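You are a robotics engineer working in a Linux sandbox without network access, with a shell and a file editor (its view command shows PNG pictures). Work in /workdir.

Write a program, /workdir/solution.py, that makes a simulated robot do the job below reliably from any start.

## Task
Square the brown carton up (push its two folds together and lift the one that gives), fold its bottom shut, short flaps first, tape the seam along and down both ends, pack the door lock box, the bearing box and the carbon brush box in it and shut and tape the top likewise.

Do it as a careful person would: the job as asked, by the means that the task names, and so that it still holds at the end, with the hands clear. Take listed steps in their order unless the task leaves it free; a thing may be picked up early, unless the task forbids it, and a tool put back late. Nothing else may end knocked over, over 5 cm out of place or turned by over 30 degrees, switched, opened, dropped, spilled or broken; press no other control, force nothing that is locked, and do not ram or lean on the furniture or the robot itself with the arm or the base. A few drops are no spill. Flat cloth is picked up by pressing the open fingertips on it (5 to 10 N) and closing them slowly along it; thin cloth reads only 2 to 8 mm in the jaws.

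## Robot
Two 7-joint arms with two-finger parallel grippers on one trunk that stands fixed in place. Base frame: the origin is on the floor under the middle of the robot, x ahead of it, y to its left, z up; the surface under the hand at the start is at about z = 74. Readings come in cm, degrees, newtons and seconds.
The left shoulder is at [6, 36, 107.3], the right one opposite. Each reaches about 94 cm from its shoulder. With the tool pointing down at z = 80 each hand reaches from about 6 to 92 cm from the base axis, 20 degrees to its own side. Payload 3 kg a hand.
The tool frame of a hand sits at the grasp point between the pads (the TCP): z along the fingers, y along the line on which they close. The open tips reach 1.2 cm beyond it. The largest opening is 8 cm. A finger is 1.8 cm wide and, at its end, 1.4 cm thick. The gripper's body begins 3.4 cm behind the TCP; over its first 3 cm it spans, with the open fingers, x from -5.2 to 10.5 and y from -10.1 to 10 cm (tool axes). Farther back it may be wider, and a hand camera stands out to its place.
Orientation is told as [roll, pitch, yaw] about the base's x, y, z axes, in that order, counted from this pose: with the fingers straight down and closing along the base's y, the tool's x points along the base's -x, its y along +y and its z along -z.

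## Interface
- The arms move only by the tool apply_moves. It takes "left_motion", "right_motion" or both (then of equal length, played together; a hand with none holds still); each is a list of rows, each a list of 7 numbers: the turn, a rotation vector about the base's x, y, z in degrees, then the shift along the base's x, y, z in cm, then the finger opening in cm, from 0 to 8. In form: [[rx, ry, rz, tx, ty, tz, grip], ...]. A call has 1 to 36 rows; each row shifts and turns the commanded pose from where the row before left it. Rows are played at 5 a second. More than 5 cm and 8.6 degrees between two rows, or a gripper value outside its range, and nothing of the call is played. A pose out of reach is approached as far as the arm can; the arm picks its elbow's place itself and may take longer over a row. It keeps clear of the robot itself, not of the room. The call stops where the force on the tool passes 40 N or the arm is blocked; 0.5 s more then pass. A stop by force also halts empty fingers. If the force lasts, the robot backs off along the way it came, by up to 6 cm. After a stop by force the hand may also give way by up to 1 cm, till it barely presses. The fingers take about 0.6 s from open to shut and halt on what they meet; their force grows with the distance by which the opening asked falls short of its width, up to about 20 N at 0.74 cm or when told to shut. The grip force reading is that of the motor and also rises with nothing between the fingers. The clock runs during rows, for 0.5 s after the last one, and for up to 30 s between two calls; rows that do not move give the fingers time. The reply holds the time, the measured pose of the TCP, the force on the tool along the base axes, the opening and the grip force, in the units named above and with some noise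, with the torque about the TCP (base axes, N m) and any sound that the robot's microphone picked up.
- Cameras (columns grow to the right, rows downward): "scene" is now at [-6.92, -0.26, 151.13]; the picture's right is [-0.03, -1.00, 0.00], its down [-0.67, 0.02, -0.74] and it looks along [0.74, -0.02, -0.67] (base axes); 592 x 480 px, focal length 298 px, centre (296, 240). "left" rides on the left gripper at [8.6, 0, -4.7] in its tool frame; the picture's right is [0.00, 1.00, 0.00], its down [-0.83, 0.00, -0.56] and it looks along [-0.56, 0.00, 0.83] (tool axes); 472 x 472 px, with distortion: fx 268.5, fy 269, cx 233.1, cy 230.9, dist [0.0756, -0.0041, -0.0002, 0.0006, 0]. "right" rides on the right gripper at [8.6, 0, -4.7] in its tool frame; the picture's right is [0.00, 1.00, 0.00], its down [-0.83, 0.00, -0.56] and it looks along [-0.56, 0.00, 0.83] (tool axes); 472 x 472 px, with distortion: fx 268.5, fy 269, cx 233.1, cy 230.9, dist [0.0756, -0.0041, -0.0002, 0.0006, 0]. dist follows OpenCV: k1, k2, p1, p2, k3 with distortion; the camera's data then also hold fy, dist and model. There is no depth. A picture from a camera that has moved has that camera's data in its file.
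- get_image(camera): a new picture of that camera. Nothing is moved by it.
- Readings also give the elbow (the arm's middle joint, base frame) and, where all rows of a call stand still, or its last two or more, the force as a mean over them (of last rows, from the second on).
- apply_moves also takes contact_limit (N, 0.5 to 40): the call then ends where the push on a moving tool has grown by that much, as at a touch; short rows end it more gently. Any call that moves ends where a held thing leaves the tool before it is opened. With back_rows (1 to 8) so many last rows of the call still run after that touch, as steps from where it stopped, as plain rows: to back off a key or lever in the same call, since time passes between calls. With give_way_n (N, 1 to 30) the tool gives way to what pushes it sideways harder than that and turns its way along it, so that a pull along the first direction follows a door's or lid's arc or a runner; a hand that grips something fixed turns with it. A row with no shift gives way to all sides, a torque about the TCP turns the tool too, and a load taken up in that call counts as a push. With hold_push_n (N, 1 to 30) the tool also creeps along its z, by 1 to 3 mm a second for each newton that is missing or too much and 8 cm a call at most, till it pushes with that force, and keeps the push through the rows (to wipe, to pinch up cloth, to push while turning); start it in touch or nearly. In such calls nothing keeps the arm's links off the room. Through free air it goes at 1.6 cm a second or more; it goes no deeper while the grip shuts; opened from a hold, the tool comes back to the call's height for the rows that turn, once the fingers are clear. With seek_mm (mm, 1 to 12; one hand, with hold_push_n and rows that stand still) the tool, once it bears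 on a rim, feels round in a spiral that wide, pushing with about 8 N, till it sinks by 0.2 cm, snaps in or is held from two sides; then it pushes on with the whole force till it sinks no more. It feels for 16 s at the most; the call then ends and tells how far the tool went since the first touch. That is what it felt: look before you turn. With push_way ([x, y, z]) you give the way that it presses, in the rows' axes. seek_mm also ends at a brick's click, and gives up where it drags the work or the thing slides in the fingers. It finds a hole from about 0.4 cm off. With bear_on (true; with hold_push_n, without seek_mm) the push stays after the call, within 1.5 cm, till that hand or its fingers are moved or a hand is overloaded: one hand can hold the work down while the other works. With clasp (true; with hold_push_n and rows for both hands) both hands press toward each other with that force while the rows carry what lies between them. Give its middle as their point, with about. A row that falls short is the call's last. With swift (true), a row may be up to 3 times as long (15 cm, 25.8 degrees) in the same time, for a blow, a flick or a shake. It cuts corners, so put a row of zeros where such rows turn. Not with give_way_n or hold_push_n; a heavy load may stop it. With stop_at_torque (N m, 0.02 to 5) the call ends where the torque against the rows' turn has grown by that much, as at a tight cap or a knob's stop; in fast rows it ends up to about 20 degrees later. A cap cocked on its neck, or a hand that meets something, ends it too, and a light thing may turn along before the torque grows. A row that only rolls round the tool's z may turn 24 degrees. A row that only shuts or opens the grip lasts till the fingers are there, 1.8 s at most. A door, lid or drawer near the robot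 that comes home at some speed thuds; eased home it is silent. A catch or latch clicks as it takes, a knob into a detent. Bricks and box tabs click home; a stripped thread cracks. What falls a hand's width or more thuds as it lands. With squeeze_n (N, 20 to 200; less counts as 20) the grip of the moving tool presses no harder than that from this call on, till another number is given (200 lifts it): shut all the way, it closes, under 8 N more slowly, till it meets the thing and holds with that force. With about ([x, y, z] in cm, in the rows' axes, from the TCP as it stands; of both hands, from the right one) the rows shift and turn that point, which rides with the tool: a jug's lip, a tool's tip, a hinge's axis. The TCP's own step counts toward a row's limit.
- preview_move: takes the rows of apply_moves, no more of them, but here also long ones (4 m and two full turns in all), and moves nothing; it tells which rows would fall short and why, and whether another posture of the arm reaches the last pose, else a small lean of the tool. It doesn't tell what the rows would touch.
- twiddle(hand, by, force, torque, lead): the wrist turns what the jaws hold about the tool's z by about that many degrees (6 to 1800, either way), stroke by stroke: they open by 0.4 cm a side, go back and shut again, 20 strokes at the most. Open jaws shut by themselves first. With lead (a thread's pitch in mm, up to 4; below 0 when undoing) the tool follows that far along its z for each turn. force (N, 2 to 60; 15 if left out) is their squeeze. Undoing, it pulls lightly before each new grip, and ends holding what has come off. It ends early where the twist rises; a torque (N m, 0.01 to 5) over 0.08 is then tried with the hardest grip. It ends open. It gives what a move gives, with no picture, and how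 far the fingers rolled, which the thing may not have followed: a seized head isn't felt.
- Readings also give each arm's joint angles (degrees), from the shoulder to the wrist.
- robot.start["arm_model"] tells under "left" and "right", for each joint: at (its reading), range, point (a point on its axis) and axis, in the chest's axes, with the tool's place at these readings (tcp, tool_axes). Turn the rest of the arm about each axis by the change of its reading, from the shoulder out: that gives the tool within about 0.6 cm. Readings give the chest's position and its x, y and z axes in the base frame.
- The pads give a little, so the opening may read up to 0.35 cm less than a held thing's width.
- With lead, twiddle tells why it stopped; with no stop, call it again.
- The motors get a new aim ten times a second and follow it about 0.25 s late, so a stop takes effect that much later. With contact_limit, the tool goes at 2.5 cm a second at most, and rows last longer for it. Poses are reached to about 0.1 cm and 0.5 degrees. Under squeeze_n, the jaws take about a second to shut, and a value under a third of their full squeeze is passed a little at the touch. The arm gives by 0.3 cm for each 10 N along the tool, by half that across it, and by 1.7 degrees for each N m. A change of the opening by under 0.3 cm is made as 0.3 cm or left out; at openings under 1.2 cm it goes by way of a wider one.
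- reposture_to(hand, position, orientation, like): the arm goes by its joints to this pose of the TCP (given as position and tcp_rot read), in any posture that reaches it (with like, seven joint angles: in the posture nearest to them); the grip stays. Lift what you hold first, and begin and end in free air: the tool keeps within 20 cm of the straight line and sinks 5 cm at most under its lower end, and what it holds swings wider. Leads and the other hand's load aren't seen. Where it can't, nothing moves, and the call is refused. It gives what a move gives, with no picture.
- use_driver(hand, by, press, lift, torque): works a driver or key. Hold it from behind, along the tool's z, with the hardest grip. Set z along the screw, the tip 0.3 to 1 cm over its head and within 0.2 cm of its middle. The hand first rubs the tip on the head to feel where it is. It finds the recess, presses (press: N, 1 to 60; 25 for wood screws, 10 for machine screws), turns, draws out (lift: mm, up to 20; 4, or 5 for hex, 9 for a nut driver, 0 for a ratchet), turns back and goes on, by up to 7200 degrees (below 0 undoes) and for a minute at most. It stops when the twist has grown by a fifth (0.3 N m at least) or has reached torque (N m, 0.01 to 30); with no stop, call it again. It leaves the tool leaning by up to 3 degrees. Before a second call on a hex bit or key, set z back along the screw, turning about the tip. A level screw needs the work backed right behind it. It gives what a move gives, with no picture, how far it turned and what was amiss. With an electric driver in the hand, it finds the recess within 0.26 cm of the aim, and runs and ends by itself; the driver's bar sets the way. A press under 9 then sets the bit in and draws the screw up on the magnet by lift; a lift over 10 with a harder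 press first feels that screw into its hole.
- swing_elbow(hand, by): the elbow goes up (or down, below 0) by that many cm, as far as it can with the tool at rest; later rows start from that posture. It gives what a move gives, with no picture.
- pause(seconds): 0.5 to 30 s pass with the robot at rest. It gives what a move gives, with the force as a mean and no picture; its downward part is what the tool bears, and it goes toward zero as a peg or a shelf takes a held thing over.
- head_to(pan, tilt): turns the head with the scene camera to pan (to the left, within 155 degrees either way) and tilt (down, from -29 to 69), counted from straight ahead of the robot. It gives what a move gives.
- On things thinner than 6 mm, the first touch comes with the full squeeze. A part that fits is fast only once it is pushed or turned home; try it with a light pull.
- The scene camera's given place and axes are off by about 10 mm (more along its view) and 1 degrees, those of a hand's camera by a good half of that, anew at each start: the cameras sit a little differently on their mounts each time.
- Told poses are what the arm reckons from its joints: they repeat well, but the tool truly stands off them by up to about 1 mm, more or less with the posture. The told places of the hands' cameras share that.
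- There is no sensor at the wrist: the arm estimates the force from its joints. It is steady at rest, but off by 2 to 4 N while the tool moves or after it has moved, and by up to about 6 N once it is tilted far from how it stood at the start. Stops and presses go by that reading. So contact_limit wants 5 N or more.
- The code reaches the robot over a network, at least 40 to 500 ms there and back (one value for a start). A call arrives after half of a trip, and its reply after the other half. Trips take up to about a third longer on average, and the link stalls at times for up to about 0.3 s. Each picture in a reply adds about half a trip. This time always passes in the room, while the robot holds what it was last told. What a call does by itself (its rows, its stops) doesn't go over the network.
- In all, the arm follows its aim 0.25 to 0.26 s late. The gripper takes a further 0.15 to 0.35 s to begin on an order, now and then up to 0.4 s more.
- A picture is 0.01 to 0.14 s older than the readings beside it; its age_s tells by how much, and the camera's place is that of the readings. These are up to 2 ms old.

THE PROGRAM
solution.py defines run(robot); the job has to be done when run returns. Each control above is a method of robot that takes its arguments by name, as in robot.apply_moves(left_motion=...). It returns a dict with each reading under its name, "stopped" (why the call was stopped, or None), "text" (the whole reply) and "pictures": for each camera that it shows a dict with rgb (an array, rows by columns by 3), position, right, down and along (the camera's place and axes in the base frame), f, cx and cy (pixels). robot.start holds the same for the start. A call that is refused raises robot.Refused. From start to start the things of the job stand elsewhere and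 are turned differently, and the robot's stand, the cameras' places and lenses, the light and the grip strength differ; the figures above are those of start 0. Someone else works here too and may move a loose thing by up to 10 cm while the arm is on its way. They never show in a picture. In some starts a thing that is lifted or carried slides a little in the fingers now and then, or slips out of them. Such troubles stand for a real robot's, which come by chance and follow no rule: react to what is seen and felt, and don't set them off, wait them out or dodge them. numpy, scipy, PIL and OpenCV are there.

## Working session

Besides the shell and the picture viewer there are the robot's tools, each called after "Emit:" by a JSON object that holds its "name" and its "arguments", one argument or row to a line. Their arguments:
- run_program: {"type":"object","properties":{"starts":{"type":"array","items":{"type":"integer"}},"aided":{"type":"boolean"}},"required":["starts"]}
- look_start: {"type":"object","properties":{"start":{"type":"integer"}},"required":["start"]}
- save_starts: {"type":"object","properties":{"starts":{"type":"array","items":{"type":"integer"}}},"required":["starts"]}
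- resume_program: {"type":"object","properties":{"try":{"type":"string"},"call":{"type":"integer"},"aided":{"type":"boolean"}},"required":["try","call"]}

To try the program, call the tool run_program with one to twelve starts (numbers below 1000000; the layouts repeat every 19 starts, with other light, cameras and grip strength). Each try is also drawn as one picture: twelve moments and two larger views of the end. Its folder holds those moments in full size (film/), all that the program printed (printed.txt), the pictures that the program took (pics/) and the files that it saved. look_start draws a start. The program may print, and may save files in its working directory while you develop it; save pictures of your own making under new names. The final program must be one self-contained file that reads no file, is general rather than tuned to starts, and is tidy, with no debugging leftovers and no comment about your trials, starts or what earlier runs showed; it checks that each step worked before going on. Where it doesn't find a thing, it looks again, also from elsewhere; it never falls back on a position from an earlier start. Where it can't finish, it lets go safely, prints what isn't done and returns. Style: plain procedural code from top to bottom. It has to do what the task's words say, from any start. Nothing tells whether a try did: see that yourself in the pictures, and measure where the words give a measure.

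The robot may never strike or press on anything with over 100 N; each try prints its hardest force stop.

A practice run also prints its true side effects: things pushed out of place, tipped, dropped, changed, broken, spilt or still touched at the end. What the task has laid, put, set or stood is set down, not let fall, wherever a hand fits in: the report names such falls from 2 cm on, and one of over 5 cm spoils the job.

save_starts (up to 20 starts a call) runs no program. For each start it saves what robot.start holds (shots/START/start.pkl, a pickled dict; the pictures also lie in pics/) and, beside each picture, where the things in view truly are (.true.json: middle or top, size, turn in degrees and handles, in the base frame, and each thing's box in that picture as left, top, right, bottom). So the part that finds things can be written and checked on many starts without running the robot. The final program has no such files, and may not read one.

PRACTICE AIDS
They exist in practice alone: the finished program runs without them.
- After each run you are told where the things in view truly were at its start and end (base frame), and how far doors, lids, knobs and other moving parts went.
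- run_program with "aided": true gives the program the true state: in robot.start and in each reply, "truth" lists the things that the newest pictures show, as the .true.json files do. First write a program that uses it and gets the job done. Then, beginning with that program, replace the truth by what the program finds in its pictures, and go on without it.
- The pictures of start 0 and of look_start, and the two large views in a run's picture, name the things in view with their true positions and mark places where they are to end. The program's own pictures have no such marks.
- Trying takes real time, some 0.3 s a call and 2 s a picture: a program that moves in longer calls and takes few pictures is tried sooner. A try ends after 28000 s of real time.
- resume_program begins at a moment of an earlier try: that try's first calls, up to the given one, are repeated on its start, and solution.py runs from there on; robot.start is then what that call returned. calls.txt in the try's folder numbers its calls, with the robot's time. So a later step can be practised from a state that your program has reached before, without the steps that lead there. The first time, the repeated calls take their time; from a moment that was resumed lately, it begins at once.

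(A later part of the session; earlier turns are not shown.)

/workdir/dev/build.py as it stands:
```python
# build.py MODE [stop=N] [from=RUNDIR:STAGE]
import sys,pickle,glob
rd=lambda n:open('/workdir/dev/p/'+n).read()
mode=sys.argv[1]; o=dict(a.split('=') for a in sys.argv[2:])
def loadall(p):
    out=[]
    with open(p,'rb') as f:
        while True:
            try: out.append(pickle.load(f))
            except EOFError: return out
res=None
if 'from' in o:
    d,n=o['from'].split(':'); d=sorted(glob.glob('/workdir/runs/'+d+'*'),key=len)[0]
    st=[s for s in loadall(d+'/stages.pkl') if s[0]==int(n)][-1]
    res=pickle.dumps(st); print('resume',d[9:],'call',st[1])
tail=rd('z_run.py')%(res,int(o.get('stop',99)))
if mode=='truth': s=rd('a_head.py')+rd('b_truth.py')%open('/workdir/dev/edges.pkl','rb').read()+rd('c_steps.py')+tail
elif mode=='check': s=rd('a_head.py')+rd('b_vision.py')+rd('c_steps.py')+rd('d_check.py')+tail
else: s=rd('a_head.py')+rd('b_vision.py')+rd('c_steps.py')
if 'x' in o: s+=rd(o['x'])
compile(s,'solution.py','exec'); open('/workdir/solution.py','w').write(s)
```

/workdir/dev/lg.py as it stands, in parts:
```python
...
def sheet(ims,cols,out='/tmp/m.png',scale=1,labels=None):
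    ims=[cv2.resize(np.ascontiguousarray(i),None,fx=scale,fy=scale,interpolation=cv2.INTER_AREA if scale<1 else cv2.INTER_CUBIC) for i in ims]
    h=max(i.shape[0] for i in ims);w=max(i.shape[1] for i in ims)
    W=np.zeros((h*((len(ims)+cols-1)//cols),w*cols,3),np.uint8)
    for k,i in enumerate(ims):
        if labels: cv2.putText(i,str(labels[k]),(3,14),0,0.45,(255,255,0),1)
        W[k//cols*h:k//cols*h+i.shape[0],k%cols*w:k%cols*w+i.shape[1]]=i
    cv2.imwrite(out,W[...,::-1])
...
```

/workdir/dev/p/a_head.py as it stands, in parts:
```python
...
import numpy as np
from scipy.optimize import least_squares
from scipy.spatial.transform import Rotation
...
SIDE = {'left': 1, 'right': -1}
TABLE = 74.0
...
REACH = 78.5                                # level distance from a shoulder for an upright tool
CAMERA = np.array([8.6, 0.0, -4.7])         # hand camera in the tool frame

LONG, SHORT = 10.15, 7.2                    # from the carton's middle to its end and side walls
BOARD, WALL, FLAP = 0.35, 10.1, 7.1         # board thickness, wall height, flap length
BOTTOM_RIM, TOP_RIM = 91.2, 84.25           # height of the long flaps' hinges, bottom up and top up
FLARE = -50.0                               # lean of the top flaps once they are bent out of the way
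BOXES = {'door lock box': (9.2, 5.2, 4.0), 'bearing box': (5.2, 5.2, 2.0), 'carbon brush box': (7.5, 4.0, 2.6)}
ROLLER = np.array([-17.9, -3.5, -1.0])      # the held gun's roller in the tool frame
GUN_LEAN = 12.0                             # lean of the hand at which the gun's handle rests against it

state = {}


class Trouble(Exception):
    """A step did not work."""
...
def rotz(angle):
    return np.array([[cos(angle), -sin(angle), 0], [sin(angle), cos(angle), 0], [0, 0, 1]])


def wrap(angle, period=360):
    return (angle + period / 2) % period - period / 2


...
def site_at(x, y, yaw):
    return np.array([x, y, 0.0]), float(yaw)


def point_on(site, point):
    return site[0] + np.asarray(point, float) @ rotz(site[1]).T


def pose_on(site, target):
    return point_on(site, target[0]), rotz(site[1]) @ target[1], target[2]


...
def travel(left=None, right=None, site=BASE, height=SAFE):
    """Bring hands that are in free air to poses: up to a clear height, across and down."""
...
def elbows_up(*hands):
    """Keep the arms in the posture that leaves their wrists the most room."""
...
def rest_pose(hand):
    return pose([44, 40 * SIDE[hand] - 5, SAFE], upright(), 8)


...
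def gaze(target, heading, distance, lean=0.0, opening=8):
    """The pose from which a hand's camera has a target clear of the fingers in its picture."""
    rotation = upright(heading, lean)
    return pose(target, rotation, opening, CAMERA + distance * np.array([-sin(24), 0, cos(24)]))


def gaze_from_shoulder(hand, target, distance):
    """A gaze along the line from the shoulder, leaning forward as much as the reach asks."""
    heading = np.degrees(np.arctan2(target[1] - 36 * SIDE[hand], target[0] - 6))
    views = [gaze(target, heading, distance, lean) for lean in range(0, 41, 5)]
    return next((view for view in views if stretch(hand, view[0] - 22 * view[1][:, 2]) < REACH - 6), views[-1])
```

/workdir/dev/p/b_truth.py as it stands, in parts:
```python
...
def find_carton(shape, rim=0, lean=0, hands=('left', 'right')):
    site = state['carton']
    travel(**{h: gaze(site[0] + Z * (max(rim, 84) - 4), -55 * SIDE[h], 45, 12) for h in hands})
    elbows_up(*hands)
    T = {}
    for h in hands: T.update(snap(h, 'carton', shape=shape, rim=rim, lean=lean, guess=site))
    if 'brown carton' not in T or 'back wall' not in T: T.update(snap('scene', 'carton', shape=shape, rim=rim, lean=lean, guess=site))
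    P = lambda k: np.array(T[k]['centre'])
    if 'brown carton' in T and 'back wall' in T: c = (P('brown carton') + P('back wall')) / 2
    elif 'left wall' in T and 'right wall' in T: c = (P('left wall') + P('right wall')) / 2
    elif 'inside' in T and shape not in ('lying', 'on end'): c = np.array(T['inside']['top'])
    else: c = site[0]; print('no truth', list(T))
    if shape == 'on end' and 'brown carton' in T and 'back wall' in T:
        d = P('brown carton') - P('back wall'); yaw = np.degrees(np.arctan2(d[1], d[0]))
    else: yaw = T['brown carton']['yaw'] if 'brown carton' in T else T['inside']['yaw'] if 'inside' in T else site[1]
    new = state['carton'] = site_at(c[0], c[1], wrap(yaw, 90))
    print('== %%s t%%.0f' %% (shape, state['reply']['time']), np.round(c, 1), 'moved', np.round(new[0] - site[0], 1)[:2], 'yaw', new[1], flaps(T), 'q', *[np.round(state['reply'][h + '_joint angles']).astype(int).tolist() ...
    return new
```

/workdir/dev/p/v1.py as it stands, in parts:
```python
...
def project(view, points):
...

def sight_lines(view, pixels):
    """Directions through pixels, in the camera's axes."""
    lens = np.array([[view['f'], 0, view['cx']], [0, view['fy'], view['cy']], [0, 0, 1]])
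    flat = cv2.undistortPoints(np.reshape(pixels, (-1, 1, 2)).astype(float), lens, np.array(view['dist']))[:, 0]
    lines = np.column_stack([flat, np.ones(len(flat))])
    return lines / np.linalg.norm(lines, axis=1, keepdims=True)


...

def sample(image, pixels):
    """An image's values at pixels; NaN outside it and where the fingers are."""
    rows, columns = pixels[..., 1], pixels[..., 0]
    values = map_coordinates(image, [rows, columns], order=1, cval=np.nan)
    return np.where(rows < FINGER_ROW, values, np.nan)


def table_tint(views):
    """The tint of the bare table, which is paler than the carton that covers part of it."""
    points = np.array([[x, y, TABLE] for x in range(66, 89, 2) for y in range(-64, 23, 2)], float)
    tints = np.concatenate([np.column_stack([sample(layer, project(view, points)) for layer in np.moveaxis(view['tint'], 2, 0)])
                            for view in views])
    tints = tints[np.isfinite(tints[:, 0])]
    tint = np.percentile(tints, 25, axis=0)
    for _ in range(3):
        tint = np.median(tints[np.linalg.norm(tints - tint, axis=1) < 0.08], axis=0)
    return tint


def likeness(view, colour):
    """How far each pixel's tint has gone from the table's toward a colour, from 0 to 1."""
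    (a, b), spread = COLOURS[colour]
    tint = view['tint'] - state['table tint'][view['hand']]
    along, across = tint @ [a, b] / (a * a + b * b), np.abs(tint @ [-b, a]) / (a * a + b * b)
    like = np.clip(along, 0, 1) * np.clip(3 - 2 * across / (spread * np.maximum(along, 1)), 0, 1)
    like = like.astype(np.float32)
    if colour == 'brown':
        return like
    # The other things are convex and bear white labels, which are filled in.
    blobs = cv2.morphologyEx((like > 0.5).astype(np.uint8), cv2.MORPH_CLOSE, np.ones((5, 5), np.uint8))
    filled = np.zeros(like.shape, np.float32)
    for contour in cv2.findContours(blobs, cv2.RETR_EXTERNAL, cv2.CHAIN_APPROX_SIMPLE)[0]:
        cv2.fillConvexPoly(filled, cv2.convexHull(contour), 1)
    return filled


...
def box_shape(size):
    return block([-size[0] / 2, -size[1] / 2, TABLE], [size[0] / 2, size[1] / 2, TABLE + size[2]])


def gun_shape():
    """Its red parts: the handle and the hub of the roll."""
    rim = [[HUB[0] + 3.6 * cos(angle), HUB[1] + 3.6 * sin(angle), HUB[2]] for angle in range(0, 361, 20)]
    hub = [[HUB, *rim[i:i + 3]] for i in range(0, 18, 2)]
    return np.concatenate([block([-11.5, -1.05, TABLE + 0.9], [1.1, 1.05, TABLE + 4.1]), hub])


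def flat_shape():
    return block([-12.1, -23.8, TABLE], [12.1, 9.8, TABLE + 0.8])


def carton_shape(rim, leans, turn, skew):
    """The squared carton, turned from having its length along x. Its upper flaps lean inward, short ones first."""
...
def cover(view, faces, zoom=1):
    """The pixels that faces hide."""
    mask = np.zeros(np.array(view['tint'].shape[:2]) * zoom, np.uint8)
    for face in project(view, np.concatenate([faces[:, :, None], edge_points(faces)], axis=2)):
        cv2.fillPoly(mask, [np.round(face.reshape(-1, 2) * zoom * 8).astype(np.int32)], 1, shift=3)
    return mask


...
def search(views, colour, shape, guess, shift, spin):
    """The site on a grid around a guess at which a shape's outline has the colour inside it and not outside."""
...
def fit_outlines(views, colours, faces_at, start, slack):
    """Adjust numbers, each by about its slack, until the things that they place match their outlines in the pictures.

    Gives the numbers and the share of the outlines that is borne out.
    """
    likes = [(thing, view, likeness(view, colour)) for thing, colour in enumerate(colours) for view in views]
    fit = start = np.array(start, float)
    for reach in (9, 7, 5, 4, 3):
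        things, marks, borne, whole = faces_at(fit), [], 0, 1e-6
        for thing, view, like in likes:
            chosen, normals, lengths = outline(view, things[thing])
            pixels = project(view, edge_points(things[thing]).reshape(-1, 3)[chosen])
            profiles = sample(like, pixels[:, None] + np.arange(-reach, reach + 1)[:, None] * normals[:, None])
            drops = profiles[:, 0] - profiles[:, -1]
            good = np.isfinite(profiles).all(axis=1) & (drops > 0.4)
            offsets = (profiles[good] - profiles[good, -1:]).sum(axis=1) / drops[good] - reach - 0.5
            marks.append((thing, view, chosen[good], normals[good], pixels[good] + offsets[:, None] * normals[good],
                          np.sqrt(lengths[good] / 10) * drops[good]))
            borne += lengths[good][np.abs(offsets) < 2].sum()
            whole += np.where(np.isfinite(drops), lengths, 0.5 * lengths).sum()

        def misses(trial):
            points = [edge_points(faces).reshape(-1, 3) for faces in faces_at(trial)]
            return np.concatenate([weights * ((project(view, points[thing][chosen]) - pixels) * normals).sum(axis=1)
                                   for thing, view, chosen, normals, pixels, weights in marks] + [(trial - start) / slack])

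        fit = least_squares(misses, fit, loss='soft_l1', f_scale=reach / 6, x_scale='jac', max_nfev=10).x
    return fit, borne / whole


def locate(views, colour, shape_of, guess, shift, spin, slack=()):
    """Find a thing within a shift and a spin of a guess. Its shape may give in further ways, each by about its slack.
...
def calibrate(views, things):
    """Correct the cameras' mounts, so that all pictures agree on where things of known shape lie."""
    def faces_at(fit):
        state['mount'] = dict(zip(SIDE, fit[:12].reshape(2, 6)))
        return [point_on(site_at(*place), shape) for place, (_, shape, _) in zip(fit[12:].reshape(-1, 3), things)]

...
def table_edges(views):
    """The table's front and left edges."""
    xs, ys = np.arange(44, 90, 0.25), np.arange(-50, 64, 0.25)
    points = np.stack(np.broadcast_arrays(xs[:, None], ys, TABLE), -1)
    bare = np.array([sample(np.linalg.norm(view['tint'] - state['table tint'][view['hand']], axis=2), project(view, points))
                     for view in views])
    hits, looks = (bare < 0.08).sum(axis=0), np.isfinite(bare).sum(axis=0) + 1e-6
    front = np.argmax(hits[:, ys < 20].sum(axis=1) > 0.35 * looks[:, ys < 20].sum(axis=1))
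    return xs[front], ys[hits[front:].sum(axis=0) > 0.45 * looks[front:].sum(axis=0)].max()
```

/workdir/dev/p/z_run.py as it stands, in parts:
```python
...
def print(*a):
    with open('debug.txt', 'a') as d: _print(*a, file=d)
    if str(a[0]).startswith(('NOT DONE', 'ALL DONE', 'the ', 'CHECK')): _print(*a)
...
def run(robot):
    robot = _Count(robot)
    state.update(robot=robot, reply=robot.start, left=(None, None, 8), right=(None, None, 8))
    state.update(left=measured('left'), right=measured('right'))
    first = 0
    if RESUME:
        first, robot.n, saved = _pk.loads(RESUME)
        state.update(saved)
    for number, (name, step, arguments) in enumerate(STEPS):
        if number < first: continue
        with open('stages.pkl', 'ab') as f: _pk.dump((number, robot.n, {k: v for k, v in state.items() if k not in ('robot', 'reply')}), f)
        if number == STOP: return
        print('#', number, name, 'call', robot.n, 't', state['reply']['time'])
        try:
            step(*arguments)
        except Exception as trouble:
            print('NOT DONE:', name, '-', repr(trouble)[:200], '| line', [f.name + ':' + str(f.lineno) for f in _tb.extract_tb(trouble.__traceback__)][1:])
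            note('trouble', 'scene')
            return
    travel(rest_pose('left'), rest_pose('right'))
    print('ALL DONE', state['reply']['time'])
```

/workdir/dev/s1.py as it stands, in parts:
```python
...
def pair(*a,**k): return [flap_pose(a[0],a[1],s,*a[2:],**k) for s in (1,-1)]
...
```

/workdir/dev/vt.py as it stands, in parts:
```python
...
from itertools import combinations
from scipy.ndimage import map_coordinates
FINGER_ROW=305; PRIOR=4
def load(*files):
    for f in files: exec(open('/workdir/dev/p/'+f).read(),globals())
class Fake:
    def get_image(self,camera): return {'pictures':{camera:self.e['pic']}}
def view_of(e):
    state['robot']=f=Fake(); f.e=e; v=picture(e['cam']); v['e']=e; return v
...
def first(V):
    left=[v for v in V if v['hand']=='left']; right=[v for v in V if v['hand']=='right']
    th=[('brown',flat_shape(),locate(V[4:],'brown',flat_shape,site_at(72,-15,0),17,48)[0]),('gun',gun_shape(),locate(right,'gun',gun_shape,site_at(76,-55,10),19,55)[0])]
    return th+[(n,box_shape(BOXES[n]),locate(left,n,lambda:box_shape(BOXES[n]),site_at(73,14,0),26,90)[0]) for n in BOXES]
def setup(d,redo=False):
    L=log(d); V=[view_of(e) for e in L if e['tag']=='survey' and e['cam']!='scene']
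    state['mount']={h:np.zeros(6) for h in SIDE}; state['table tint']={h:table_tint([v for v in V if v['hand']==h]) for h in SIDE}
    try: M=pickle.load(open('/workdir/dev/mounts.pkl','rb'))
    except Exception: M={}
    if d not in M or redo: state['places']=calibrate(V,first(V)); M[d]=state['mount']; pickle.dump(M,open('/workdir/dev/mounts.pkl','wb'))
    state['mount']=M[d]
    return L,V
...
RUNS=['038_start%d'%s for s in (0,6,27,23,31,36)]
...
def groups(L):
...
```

```bash
cd /workdir/dev; cat > t10.py <<'E'
import vt,time; from vt import *
vt.load('a_head.py','v1.py'); globals().update(vars(vt)); np.set_printoptions(precision=2,suppress=True,linewidth=170)
ims=[];lab=[]
for d in RUNS:
    L,V=setup(d); e=table_edges(V)
    xs,ys=np.arange(110,40,-0.25),np.arange(70,-10,-0.25)
    P=np.stack(np.broadcast_arrays(xs[:,None],ys,TABLE),-1)
    for v in (V[0],V[4]):
        uv=project(v,P).astype(np.float32); im=cv2.remap(v['rgb'],uv[...,0],uv[...,1],cv2.INTER_LINEAR)
        r=int((110-e[0])*4);c=int((70-e[1])*4); im[r,::3]=(0,255,0); im[::3,c]=(0,255,0); ims.append(im);lab.append(d+str(np.array(e)))
    def mask(e):
        v=view_of(e); return ((v['tint'][...,0]-state['table tint']['right'][0]>0.5)|(v['rgb'].max(2)<25))[:305]
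    last=None
    for e in L:
        if e['tag'].startswith('note gun') and e['cam']=='right':
            m=mask(e)
            if 'held' in e['tag']: last=m
            print(d,e['tag'],m.mean().round(2),((m&last).sum()/(m|last).sum()).round(3) if last is not None else '',[ (t['centre'],t['tilt']) for k,t in e['truth'].items() if 'gun' in k])
sheet(ims,4,labels=lab)
E
python t10.py
```

```text
038_start0 note gun held 0.84 1.0 [([76.9, -58.2, 76.9], 0)]
038_start0 note gun lifted 0.83 0.995 [([76.8, -58.2, 79.7], 2)]
038_start0 note gun up 0.84 0.997 [([83.6, -15.2, 110.2], 91)]
038_start0 note gun held 0.83 1.0 [([76.9, -58.1, 76.9], 0)]
038_start0 note gun lifted 0.83 0.996 [([76.9, -58.1, 79.6], 2)]
038_start0 note gun up 0.84 0.995 [([83.6, -14.9, 103.2], 91)]
038_start6 note gun held 0.75 1.0 [([86.5, -54.0, 76.9], 0)]
038_start6 note gun lifted 0.74 0.998 [([86.4, -54.0, 79.9], 0)]
038_start6 note gun up 0.75 0.994 [([87.2, -6.5, 110.1], 89)]
038_start27 note gun held 0.79 1.0 [([86.9, -50.3, 76.9], 0)]
038_start27 note gun lifted 0.79 0.996 [([86.9, -50.4, 79.8], 0)]
038_start27 note gun up 0.79 0.997 [([79.8, -5.9, 110.1], 89)]
038_start27 note gun held 0.82 1.0 [([86.8, -50.2, 76.9], 0)]
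038_start27 note gun lifted 0.82 0.995 [([86.8, -50.3, 79.9], 0)]
038_start27 note gun up 0.82 0.999 [([79.6, -6.2, 103.2], 89)]
038_start23 note gun held 0.8 1.0 [([80.9, -55.7, 76.9], 0)]
038_start23 note gun lifted 0.8 0.987 [([80.9, -55.8, 79.9], 0)]
038_start23 note gun up 0.8 0.977 [([80.4, -6.1, 110.1], 89)]
038_start23 note gun held 0.79 1.0 [([81.0, -55.7, 76.9], 0)]
038_start23 note gun lifted 0.8 0.985 [([81.0, -55.8, 79.9], 1)]
038_start23 note gun up 0.8 0.978 [([80.1, -6.2, 103.0], 89)]
038_start31 note gun held 0.61 1.0 [([72.9, -44.6, 76.9], 0)]
038_start31 note gun lifted 0.61 0.997 [([72.8, -44.7, 79.8], 0)]
038_start31 note gun up 0.61 0.99 [([79.8, -3.7, 110.1], 89)]
038_start31 note gun held 0.61 1.0 [([73.3, -44.7, 76.9], 0)]
038_start31 note gun lifted 0.61 0.998 [([73.3, -44.7, 79.8], 0)]
038_start31 note gun up 0.61 0.995 [([79.6, -3.6, 102.9], 89)]
038_start36 note gun held 0.8 1.0 [([84.6, -47.6, 76.9], 0)]
038_start36 note gun lifted 0.8 0.999 [([84.7, -47.7, 79.8], 2)]
038_start36 note gun up 0.8 0.993 [([83.0, -6.4, 110.1], 91)]
038_start36 note gun held 0.8 1.0 [([84.7, -47.4, 76.9], 0)]
038_start36 note gun lifted 0.31 0.382 [([84.6, -47.5, 76.9], 0)]
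038_start36 note gun up 0.35 0.433 [([83.0, -3.2, 103.0], 92)]
```

View /tmp/m.png

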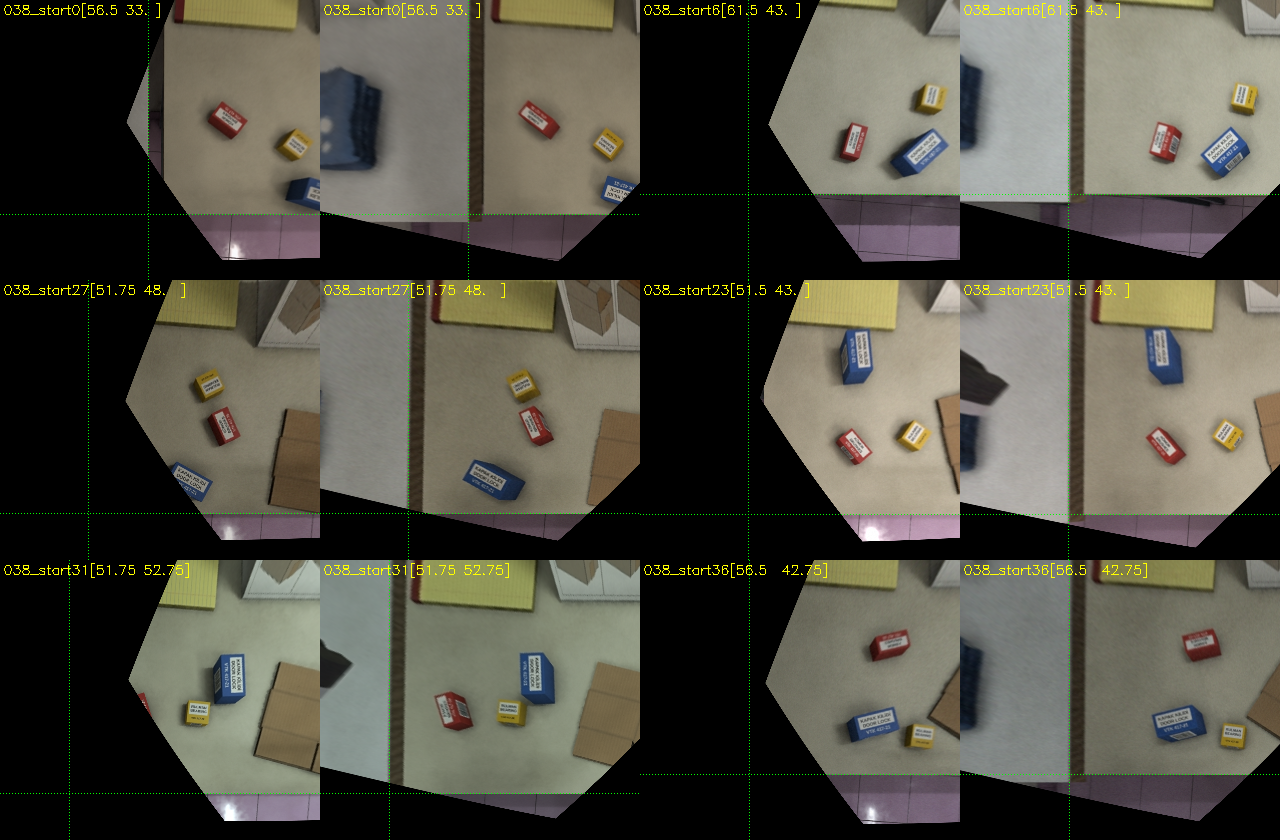

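```bash
cd /workdir/dev; cp -r p p_ctx2; python - <<'E'
import re
s=open('p/a_head.py').read()
s=s.replace("from scipy.optimize","from scipy.ndimage import map_coordinates\nfrom scipy.optimize")
s=s.replace("""# hand camera in the tool frame
""","""# hand camera in the tool frame
FINGER_ROW = 305                            # picture row below which the fingers hide things
""")
s=s.replace("""BOXES = {""","""ALONG, ACROSS = np.eye(3), np.array([Y, -X, Z]).T   # the carton with its length along x and along y
BOXES = {""")
s=s.replace("""ROLLER =""","""HUB = (7.15, 2.7, 79.2)                     # top of the tape roll's hub on the gun's site
ROLLER =""")
s=s.replace("""
state = {}
""","""
# Each thing's tint against the table's, and how far it may stray sideways from that.
COLOURS = {'carton': ((0.165, 0.18), 0.4), 'tape gun': ((0.9, -0.02), 0.22), 'door lock box': ((-0.25, -0.42), 0.45),
           'bearing box': ((0.14, 0.85), 0.17), 'carbon brush box': ((0.7, -0.02), 0.22)}

state = {}
""")
s=s.replace('''def gaze_from_shoulder(hand, target, distance):
    """A gaze along the line from the shoulder, leaning forward as much as the reach asks."""
    heading = np.degrees(''','''def gaze_from_shoulder(hand, target, distance, aside):
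    """A gaze turned aside from the line from the shoulder, leaning forward as much as the reach asks."""
    heading = aside + np.degrees(''')
open('p/a_head.py','w').write(s)
s=open('p/v1.py').read()
a=s.index('def sight_lines'); b=s.index('def sample')
s=s[:a]+s[b:]
s=s.replace("colour == 'brown'","colour == 'carton'")
s=s.replace('''    faces_at(fit)
    return fit[12:].reshape(-1,3)
''','''    faces_at(fit)
''')
s=s.replace('''    return xs[front], ys[hits[front:].sum(axis=0) > 0.45 * looks[front:].sum(axis=0)].max()''',
'''    off_table = (ys > 15) & (hits[front:].sum(axis=0) < 0.25 * looks[front:].sum(axis=0))
    return xs[front], min([ys[-1], *ys[off_table]])''')
s=s.replace('''def table_tint(views):''','''def tint_at(view, points):
    return np.stack([sample(view['tint'][..., layer], project(view, points)) for layer in (0, 1)], -1)


def table_tint(views):''')
s=s.replace('''    tints = np.concatenate([np.column_stack([sample(layer, project(view, points)) for layer in np.moveaxis(view['tint'], 2, 0)])
                            for view in views])
''','''    tints = np.concatenate([tint_at(view, points) for view in views])
''')
s=s.replace('''    bare = np.array([sample(np.linalg.norm(view['tint'] - state['table tint'][view['hand']], axis=2), project(view, points))
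                     for view in views])
    hits, looks = (bare < 0.08).sum(axis=0), np.isfinite(bare).sum(axis=0) + 1e-6''','''    strays = np.array([np.linalg.norm(tint_at(view, points) - state['table tint'][view['hand']], axis=2) for view in views])
    hits, looks = (strays < 0.08).sum(axis=0), np.isfinite(strays).sum(axis=0) + 1e-6''')
open('p/v1.py','w').write(s)
s=open('vt.py').read()
s=re.sub(r"HUB=.*\nCOLOURS=.*\n","",s).replace("'brown',","'carton',").replace("'gun',","'tape gun',")
open('vt.py','w').write(s)
E
cat > t11.py <<'E'
import vt,time; from vt import *
vt.load('a_head.py','v1.py'); globals().update(vars(vt)); np.set_printoptions(precision=2,suppress=True,linewidth=220)
E=list(pickle.load(open('edges.pkl','rb')).values())
for d in RUNS:
    L,V=setup(d); print(d,table_edges(V),E[int(d[9:])%19])
    for g in groups(L):
        e=g[0]; vs=[view_of(x) for x in g if x['cam']!='scene']
        if e['shape']!='shut' or len(vs)<2: continue
        rim=e['rim']; f=lambda *x:carton_shape(rim,np.array([90,90,90,90])+x[:4],ALONG,x[4])
        s,q,x=locate(vs,'carton',f,e['guess'],7,15,(6,6,6,6,3))
        spots=np.array([[x,0,rim+0.2] for x in np.arange(-9,10,2.)]+[[-LONG-0.2,0,rim-z] for z in (1,2,3,4,5,6,7)])
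        for v in vs:
            c=np.array([np.linalg.norm(tint_at(v,point_on(s,spots+Y*y))-tint_at(v,point_on(s,spots+Y*4.5*y)),axis=1) for y in(-1,1)])
            print('  ',rim,v['hand'][0],np.round(c.min(0)*100))
E
python t11.py
```

```text
038_start0 (np.float64(56.5), np.float64(29.5)) (56.5, 29.0)
   91.2 l [19. 25. 21. 13.  9. 10. 18. 23. 31. 36.  8. 10.  7.  2.  1.  1.  1.]
   91.2 r [67. 65. 66. 65. 64. 59. 60. 60. 60. 60. 31. 32. 12. 13. 10.  2.  2.]
   84.25 l [19. 25. 21. 12.  7. 11. 18. 26. 32. 35.  7.  5.  4.  4.  4.  4.  4.]
   84.25 r [71. 65. 66. 66. 64. 62. 61. 60. 62. 61.  9. 10. 11.  7.  6.  4.  4.]
038_start6 (np.float64(61.5), np.float64(39.25)) (62.5, 38.8)
   91.2 l [27. 30. 26. 22. 15.  5. 10. 17. 23. 31. 16. 14. 15. 14. 10.  8.  5.]
   91.2 r [64. 64. 65. 63. 62. 59. 56. 61. 58. 61. 23. 18. 13. 12. 11.  8.  8.]
038_start27 (np.float64(51.75), np.float64(44.5)) (52.6, 45.3)
   91.2 l [26. 25. 23. 12.  6.  7. 17. 24. 31. 37.  6.  6.  8.  6.  5.  6.  3.]
   91.2 r [63. 64. 66. 63. 59. 61. 59. 59. 58. 59. 21. 32. 12. 15. 16. 15. 11.]
038_start23 (np.float64(51.5), np.float64(39.5)) (53.2, 38.8)
   91.2 l [20. 25. 22. 16.  7. 11. 17. 26. 30. 35.  3.  8.  8.  5.  6.  3.  2.]
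   91.2 r [60. 60. 60. 60. 57. 55. 56. 56. 56. 54. 27. 26. 14. 15. 17. 15. 12.]
038_start31 (np.float64(51.75), np.float64(49.5)) (52.6, 49.1)
   91.2 l [21. 25. 24. 18.  8.  7. 13. 20. 27. 32.  8.  9.  8.  8.  6.  4.  1.]
   91.2 r [63. 66. 64. 62. 58. 57. 59. 60. 59. 59. 29. 21. 12. 17. 15. 14.  5.]
   84.25 l [20. 25. 24. 17.  9.  7. 14. 21. 27. 33.  7.  5.  6.  7.  6.  7.  8.]
   84.25 r [67. 63. 64. 66. 64. 61. 58. 60. 60. 61.  9. 10.  8.  9.  5.  8.  7.]
038_start36 (np.float64(56.5), np.float64(39.25)) (55.9, 38.9)
   91.2 l [22. 27. 23. 15.  9.  9. 16. 21. 30. 38. 11. 11. 14. 12. 12.  7.  4.]
   91.2 r [63. 66. 61. 62. 64. 58. 61. 59. 60. 60. 30. 33. 15. 13. 13. 10.  9.]
```

```bash
cd /workdir/dev; cat > p/v2.py <<'E'


# ---------------------------------------------------------------- finding things

def survey():
    """Look over the table from several sides, find all things and choose the spot to work on."""
    shapes = {'carton': flat_shape(), 'tape gun': gun_shape(), **{name: box_shape(size) for name, size in BOXES.items()}}
    areas = {'carton': (SIDE, site_at(72, -15, 0), 18, 50), 'tape gun': (['right'], site_at(76, -55, 10), 20, 55),
             **{name: (['left'], site_at(73, 14, 0), 26, 90) for name in BOXES}}
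    for wider in (0, 8, 16):
        views = []
        for heading, distance, lean in ((-55, 42, 15), (-15, 34, 25), (45, 42, 15), (-5, 52, 5)):
            travel(*[gaze([74, 25 * side - 15 + side * wider / 2, TABLE], heading, distance, lean) for side in (1, -1)], height=98)
            views += [picture(hand) for hand in SIDE]
        state['mount'] = {hand: np.zeros(6) for hand in SIDE}
        state['table tint'] = {hand: table_tint([view for view in views if view['hand'] == hand]) for hand in SIDE}
        views_of = {name: [view for view in views if view['hand'] in area[0]][-4:] for name, area in areas.items()}
        sites = {name: search(views_of[name], name, shapes[name], middle, shift + wider, spin + 2 * wider)
                 for name, (_, middle, shift, spin) in areas.items()}
        sites = {name: locate(views_of[name], name, lambda: shapes[name], site, 0, 0)[0] for name, site in sites.items()}
        calibrate(views, [(name, shapes[name], site) for name, site in sites.items()])
        found = {name: max((locate([view], name, lambda: shapes[name], site, 0, 0) for view in views_of[name]), key=lambda fit: fit[1])
                 for name, site in sites.items()}
        missing = [name for name, fit in found.items() if fit[1] < 0.6]
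        if not missing:
            break
    else:
        raise Trouble('not found: ' + ', '.join(missing))
    elbows_up(*SIDE)
    state['edge'], state['left edge'] = table_edges(views)
    state['carton'], state['gun'] = found['carton'][0], found['tape gun'][0]
    state['on table'] = {name: (found[name][0], size) for name, size in BOXES.items()}
    state['on table']['carton'] = ((point_on(state['carton'], [0, -7, 0]), state['carton'][1]), (24.3, 34))
    beside_gun = point_on(state['gun'], [[7, 9.5, 0], [-12, 2, 0], [19, -2, 0]])[:, 1].max() + 33
    state['spot'] = site_at(np.clip(70, state['edge'] + 10, state['edge'] + 12.5),
                            max(beside_gun, min(-6, state['left edge'] - 44)), 0)


def on_table(points, margin):
    return points[:, 0].min() > state['edge'] + margin and points[:, 1].max() < state['left edge'] - margin


def find(hand, name, shape, guess, distance, spin):
    """Look at a thing where it was last. If it is not seen there, look from farther off and from other sides."""
    for aside, farther in ((0, 0), (0, 6), (-30, 12), (30, 12)):
        middle = point_on(guess, shape.mean(axis=(0, 1)))
        travel(**{hand: gaze_from_shoulder(hand, middle, distance + farther, aside)}, height=distance + 64)
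        site, share, _ = locate([picture(hand)], name, lambda: shape, guess, 13 + farther, spin)
        if share > 0.68:
            return site
        if share > 0.45:
            guess = site
    raise Trouble('the %s is not to be seen' % name)


def still_at(hand, name, shape, site, least=0.5):
    """A last look from where the hand hovers."""
    found, share, _ = locate([picture(hand)], name, lambda: shape, site, 0, 0)
    return share > least and np.linalg.norm(found[0] - site[0]) < 0.8


def find_box(name):
    site, size = state['on table'][name]
    state['on table'][name] = find('left', name, box_shape(size), site, 28, 90), size
    return state['on table'][name]


def find_gun():
    state['gun'] = find('right', 'tape gun', gun_shape(), state['gun'], 34, 45)
    return state['gun']


def find_flat():
    state['carton'] = find('right', 'carton', flat_shape(), state['carton'], 42, 40)
    return state['carton']


def find_carton(*forms, hands=SIDE):
    """Find the squared carton and tell which form it has: its rim, the leans of its short and long flaps, its turn."""
    def fit(rim, short, long, turn):
        site, share, gives = locate(views, 'carton', lambda *gives: carton_shape(rim, np.add([short, short, long, long], gives[:4]), turn, gives[4]),
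                                    state['carton'], 12, 15 + farther, (6, 6, 6, 6, 3))
        return share - max(0, np.abs(gives).max() - 12) / 50, site

    for heading, farther in ((55, 0), (40, 5), (70, 10)):
        middle = state['carton'][0] + Z * (max(forms[0][0], 84) - 4)
        travel(**{hand: gaze(middle, -heading * SIDE[hand], 45 + farther, 12) for hand in hands})
        elbows_up(*hands)
        views = state['views'] = [picture(hand) for hand in hands]
        (score, site), form = max(((fit(*form), form) for form in forms), key=lambda pair: pair[0][0])
        if score > 0.35 * len(hands):
            state['carton'], state['form'] = site, form
            return form
    raise Trouble('the carton is not seen in the shape that it should have')


def box_is_packed(name, site):
    view = picture('left')
    mouth = point_on(site, [[[a * SHORT, b * LONG, TOP_RIM] for a, b in ((1, 1), (1, -1), (-1, -1), (-1, 1))]])
    return (likeness(view, name) * cover(view, mouth))[:FINGER_ROW].sum() > 600


def handle_pixels():
    """Where the held gun's handle, red or in deep shade, fills the picture."""
    view = picture('right')
    red = view['tint'][..., 0] - state['table tint']['right'][0] > 0.5
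    return (red | (view['rgb'].max(axis=2) < 25))[:FINGER_ROW]


def gun_has_slid():
    now, before = handle_pixels(), state['handle']
    return (now & before).sum() < 0.9 * (now | before).sum()


def tape_holds(rim):
    """Whether the carton is shut, with tape on both sides of the seam all along and down the near end."""
    shut = (rim, 90, 90, ALONG)
    find_carton(shut, (rim, 88, 38, ALONG))
    site = state['carton']
    travel(right=gaze([-LONG, 0, rim - 3], 10, 24, 32), site=site, height=rim + 12)
    views = state['views'] + [picture('right')]
    line = [[x, 0, rim + 0.2] for x in range(-9, 10, 2)] + [[-LONG - 0.2, 0, rim - depth] for depth in (1, 2, 3)]
    on, beside = (point_on(site, [line + Y * y, line - Y * y]) for y in (0.9, 4.5))
    contrasts = np.nan_to_num([np.linalg.norm(tint_at(view, on) - tint_at(view, beside), axis=2) for view in views])
    print('tape', np.round(contrasts.max(axis=0).min(axis=0) * 100))
    return contrasts.max(axis=0).min() > 0.18
E
cat > p/d_check.py <<'E'


# ---- dev logging
import pickle, sys, inspect
_picture, _locate = picture, locate
def snap(cam, tag, **meta):
    r = state['robot'].get_image(camera=cam)
    T = state['T'] = {t['name'].replace('brown carton ', ''): t for t in r.get('truth', [])}
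    pic = dict(r['pictures'][cam]); raw = dict(pic)
    pic['rgb'] = cv2.imencode('.png', pic['rgb'])[1]
    keep = {k: state.get(k) for k in ('carton', 'form', 'mount', 'table tint', 'gun', 'on table')}
    with open('log.pkl', 'ab') as f: pickle.dump(dict(tag=tag, cam=cam, pic=pic, truth=T, reply={k: v for k, v in state['reply'].items() if k not in ('pictures', 'text', 'truth')}, state=keep, **meta), f)
    return raw
def picture(hand):
    view = dict(snap(hand, ' '.join(f.function for f in inspect.stack()[1:4] if f.function != '<listcomp>')), hand=hand)
    logs = np.log(cv2.GaussianBlur(view['rgb'].astype(np.float32), (0, 0), 0.7) + 3)
    view['tint'] = logs[..., :2] - logs[..., 1:]
    view['T'] = state['T']
    return view
def flaps(T):
    return ' '.join(''.join(w[0] + w[1] * (w in ('back', 'bottom')) for w in k.split()) + '=%.0f' % t['now'] for k, t in sorted(T.items()) if 'now' in t)
def locate(views, colour, shape_of, guess, shift, spin, slack=()):
    site, share, x = _locate(views, colour, shape_of, guess, shift, spin, slack)
    T = {}
    for v in views: T.update(v['T'])
    t = None; P = lambda k: np.array(T[k]['centre'])
    if colour in BOXES and colour in T: t = P(colour), T[colour]['yaw']
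    if colour == 'tape gun' and 'red tape gun' in T: g = T['red tape gun']; t = np.array(g['handles'][0]) + rotz(g['yaw']) @ X * 5.8, g['yaw']
    if colour == 'carton' and 'brown carton' in T:
        if not len(slack): t = P('brown carton'), T['brown carton']['yaw']
        elif 'back wall' in T: t = (P('brown carton') + P('back wall')) / 2, T['brown carton']['yaw']
    who = inspect.stack()[1].function
    if who not in ('survey', '<genexpr>', '<dictcomp>'):
        print('  see', who, colour, np.round(site[0][:2], 1), round(site[1], 1), 'share %.2f' % share, np.round(x).astype(int), 'moved', np.round(site[0] - guess[0], 1)[:2],
              'ERR' if t else '', *((np.round(site[0] - t[0], 2)[:2], round(wrap(site[1] - t[1], 90), 1)) if t else ()), flaps(T) if len(slack) else '')
    return site, share, x
def note(tag, cam=None):
    r = state['reply']
    print(tag, 't%.0f' % r['time'], *["| %s %s F%s w%s q%s" % (h[0], np.round(r[h + '_position'], 1).tolist(), np.round(r[h + '_wrist_force']).astype(int).tolist(), r[h + '_gripper_width'], np.round(r[h + '_joint angles']).astype(int).tolist()) for h in SIDE], state.get('heard'))
    if cam: snap(cam, 'note ' + tag)
_survey = survey
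def survey():
    _survey(); print('spot', state['spot'], state['edge'], state['left edge'], state['on table'], state['gun'], state['mount'])
STEPS = (('look over the table', survey, ()),) + STEPS[1:]
_tape_holds = tape_holds
def tape_holds(rim):
    ok = _tape_holds(rim); site = state['carton']
    travel(left=rest_pose('left'))
    try: travel(right=pose_on(site, gaze([10.3, 0, rim - 3], 115, 26, 12)), height=rim + 20)
    except Trouble as t: print(t)
    snap('right', 'tape far', rim=rim)
    travel(right=pose_on(site, gaze([0, 0, rim], 40, 40, 5)), height=rim + 20)
    elbows_up('left', 'right')
    return ok
E
python - <<'E'
s=open('/workdir/dev/build.py').read()
s=s.replace("rd('b_vision.py')","rd('v1.py')+rd('v2.py')").replace("if k not in ('robot', 'reply')","XX")
open('/workdir/dev/build.py','w').write(s)
s=open('/workdir/dev/p/z_run.py').read()
s=s.replace("if k not in ('robot', 'reply')","if k not in ('robot', 'reply', 'views', 'T')")
open('/workdir/dev/p/z_run.py','w').write(s)
E
```

```text
(no output)
```

```bash
cd /workdir/dev; cat > t12.py <<'E'
import vt,time; from vt import *
vt.load('a_head.py','v1.py'); globals().update(vars(vt)); np.set_printoptions(precision=2,suppress=True,linewidth=170)
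for d in RUNS:
    L,V=setup(d); out=[]
    for e in L:
        if e['tag'].startswith('note gun') and e['cam']=='right':
            m=likeness(view_of(e),'tape gun')>0.5
            if 'held' in e['tag']: last=m
            out.append((float(m.mean().round(2)),float(((m&last).sum()/(m|last).sum()).round(3))))
    print(d,out)
E
python t12.py
```

```text
038_start0 [(0.91, 1.0), (0.91, 0.998), (0.92, 0.982), (0.9, 1.0), (0.91, 0.997), (0.92, 0.984)]
038_start6 [(0.58, 1.0), (0.57, 0.979), (0.65, 0.883)]
038_start27 [(0.61, 1.0), (0.62, 0.975), (0.61, 0.982), (0.66, 1.0), (0.65, 0.986), (0.6, 0.901)]
038_start23 [(0.65, 1.0), (0.64, 0.973), (0.58, 0.869), (0.64, 1.0), (0.65, 0.984), (0.55, 0.839)]
038_start31 [(0.54, 1.0), (0.54, 0.994), (0.59, 0.86), (0.54, 1.0), (0.54, 0.994), (0.6, 0.837)]
038_start36 [(0.79, 1.0), (0.83, 0.948), (0.83, 0.953), (0.78, 1.0), (0.24, 0.312), (0.32, 0.409)]
```

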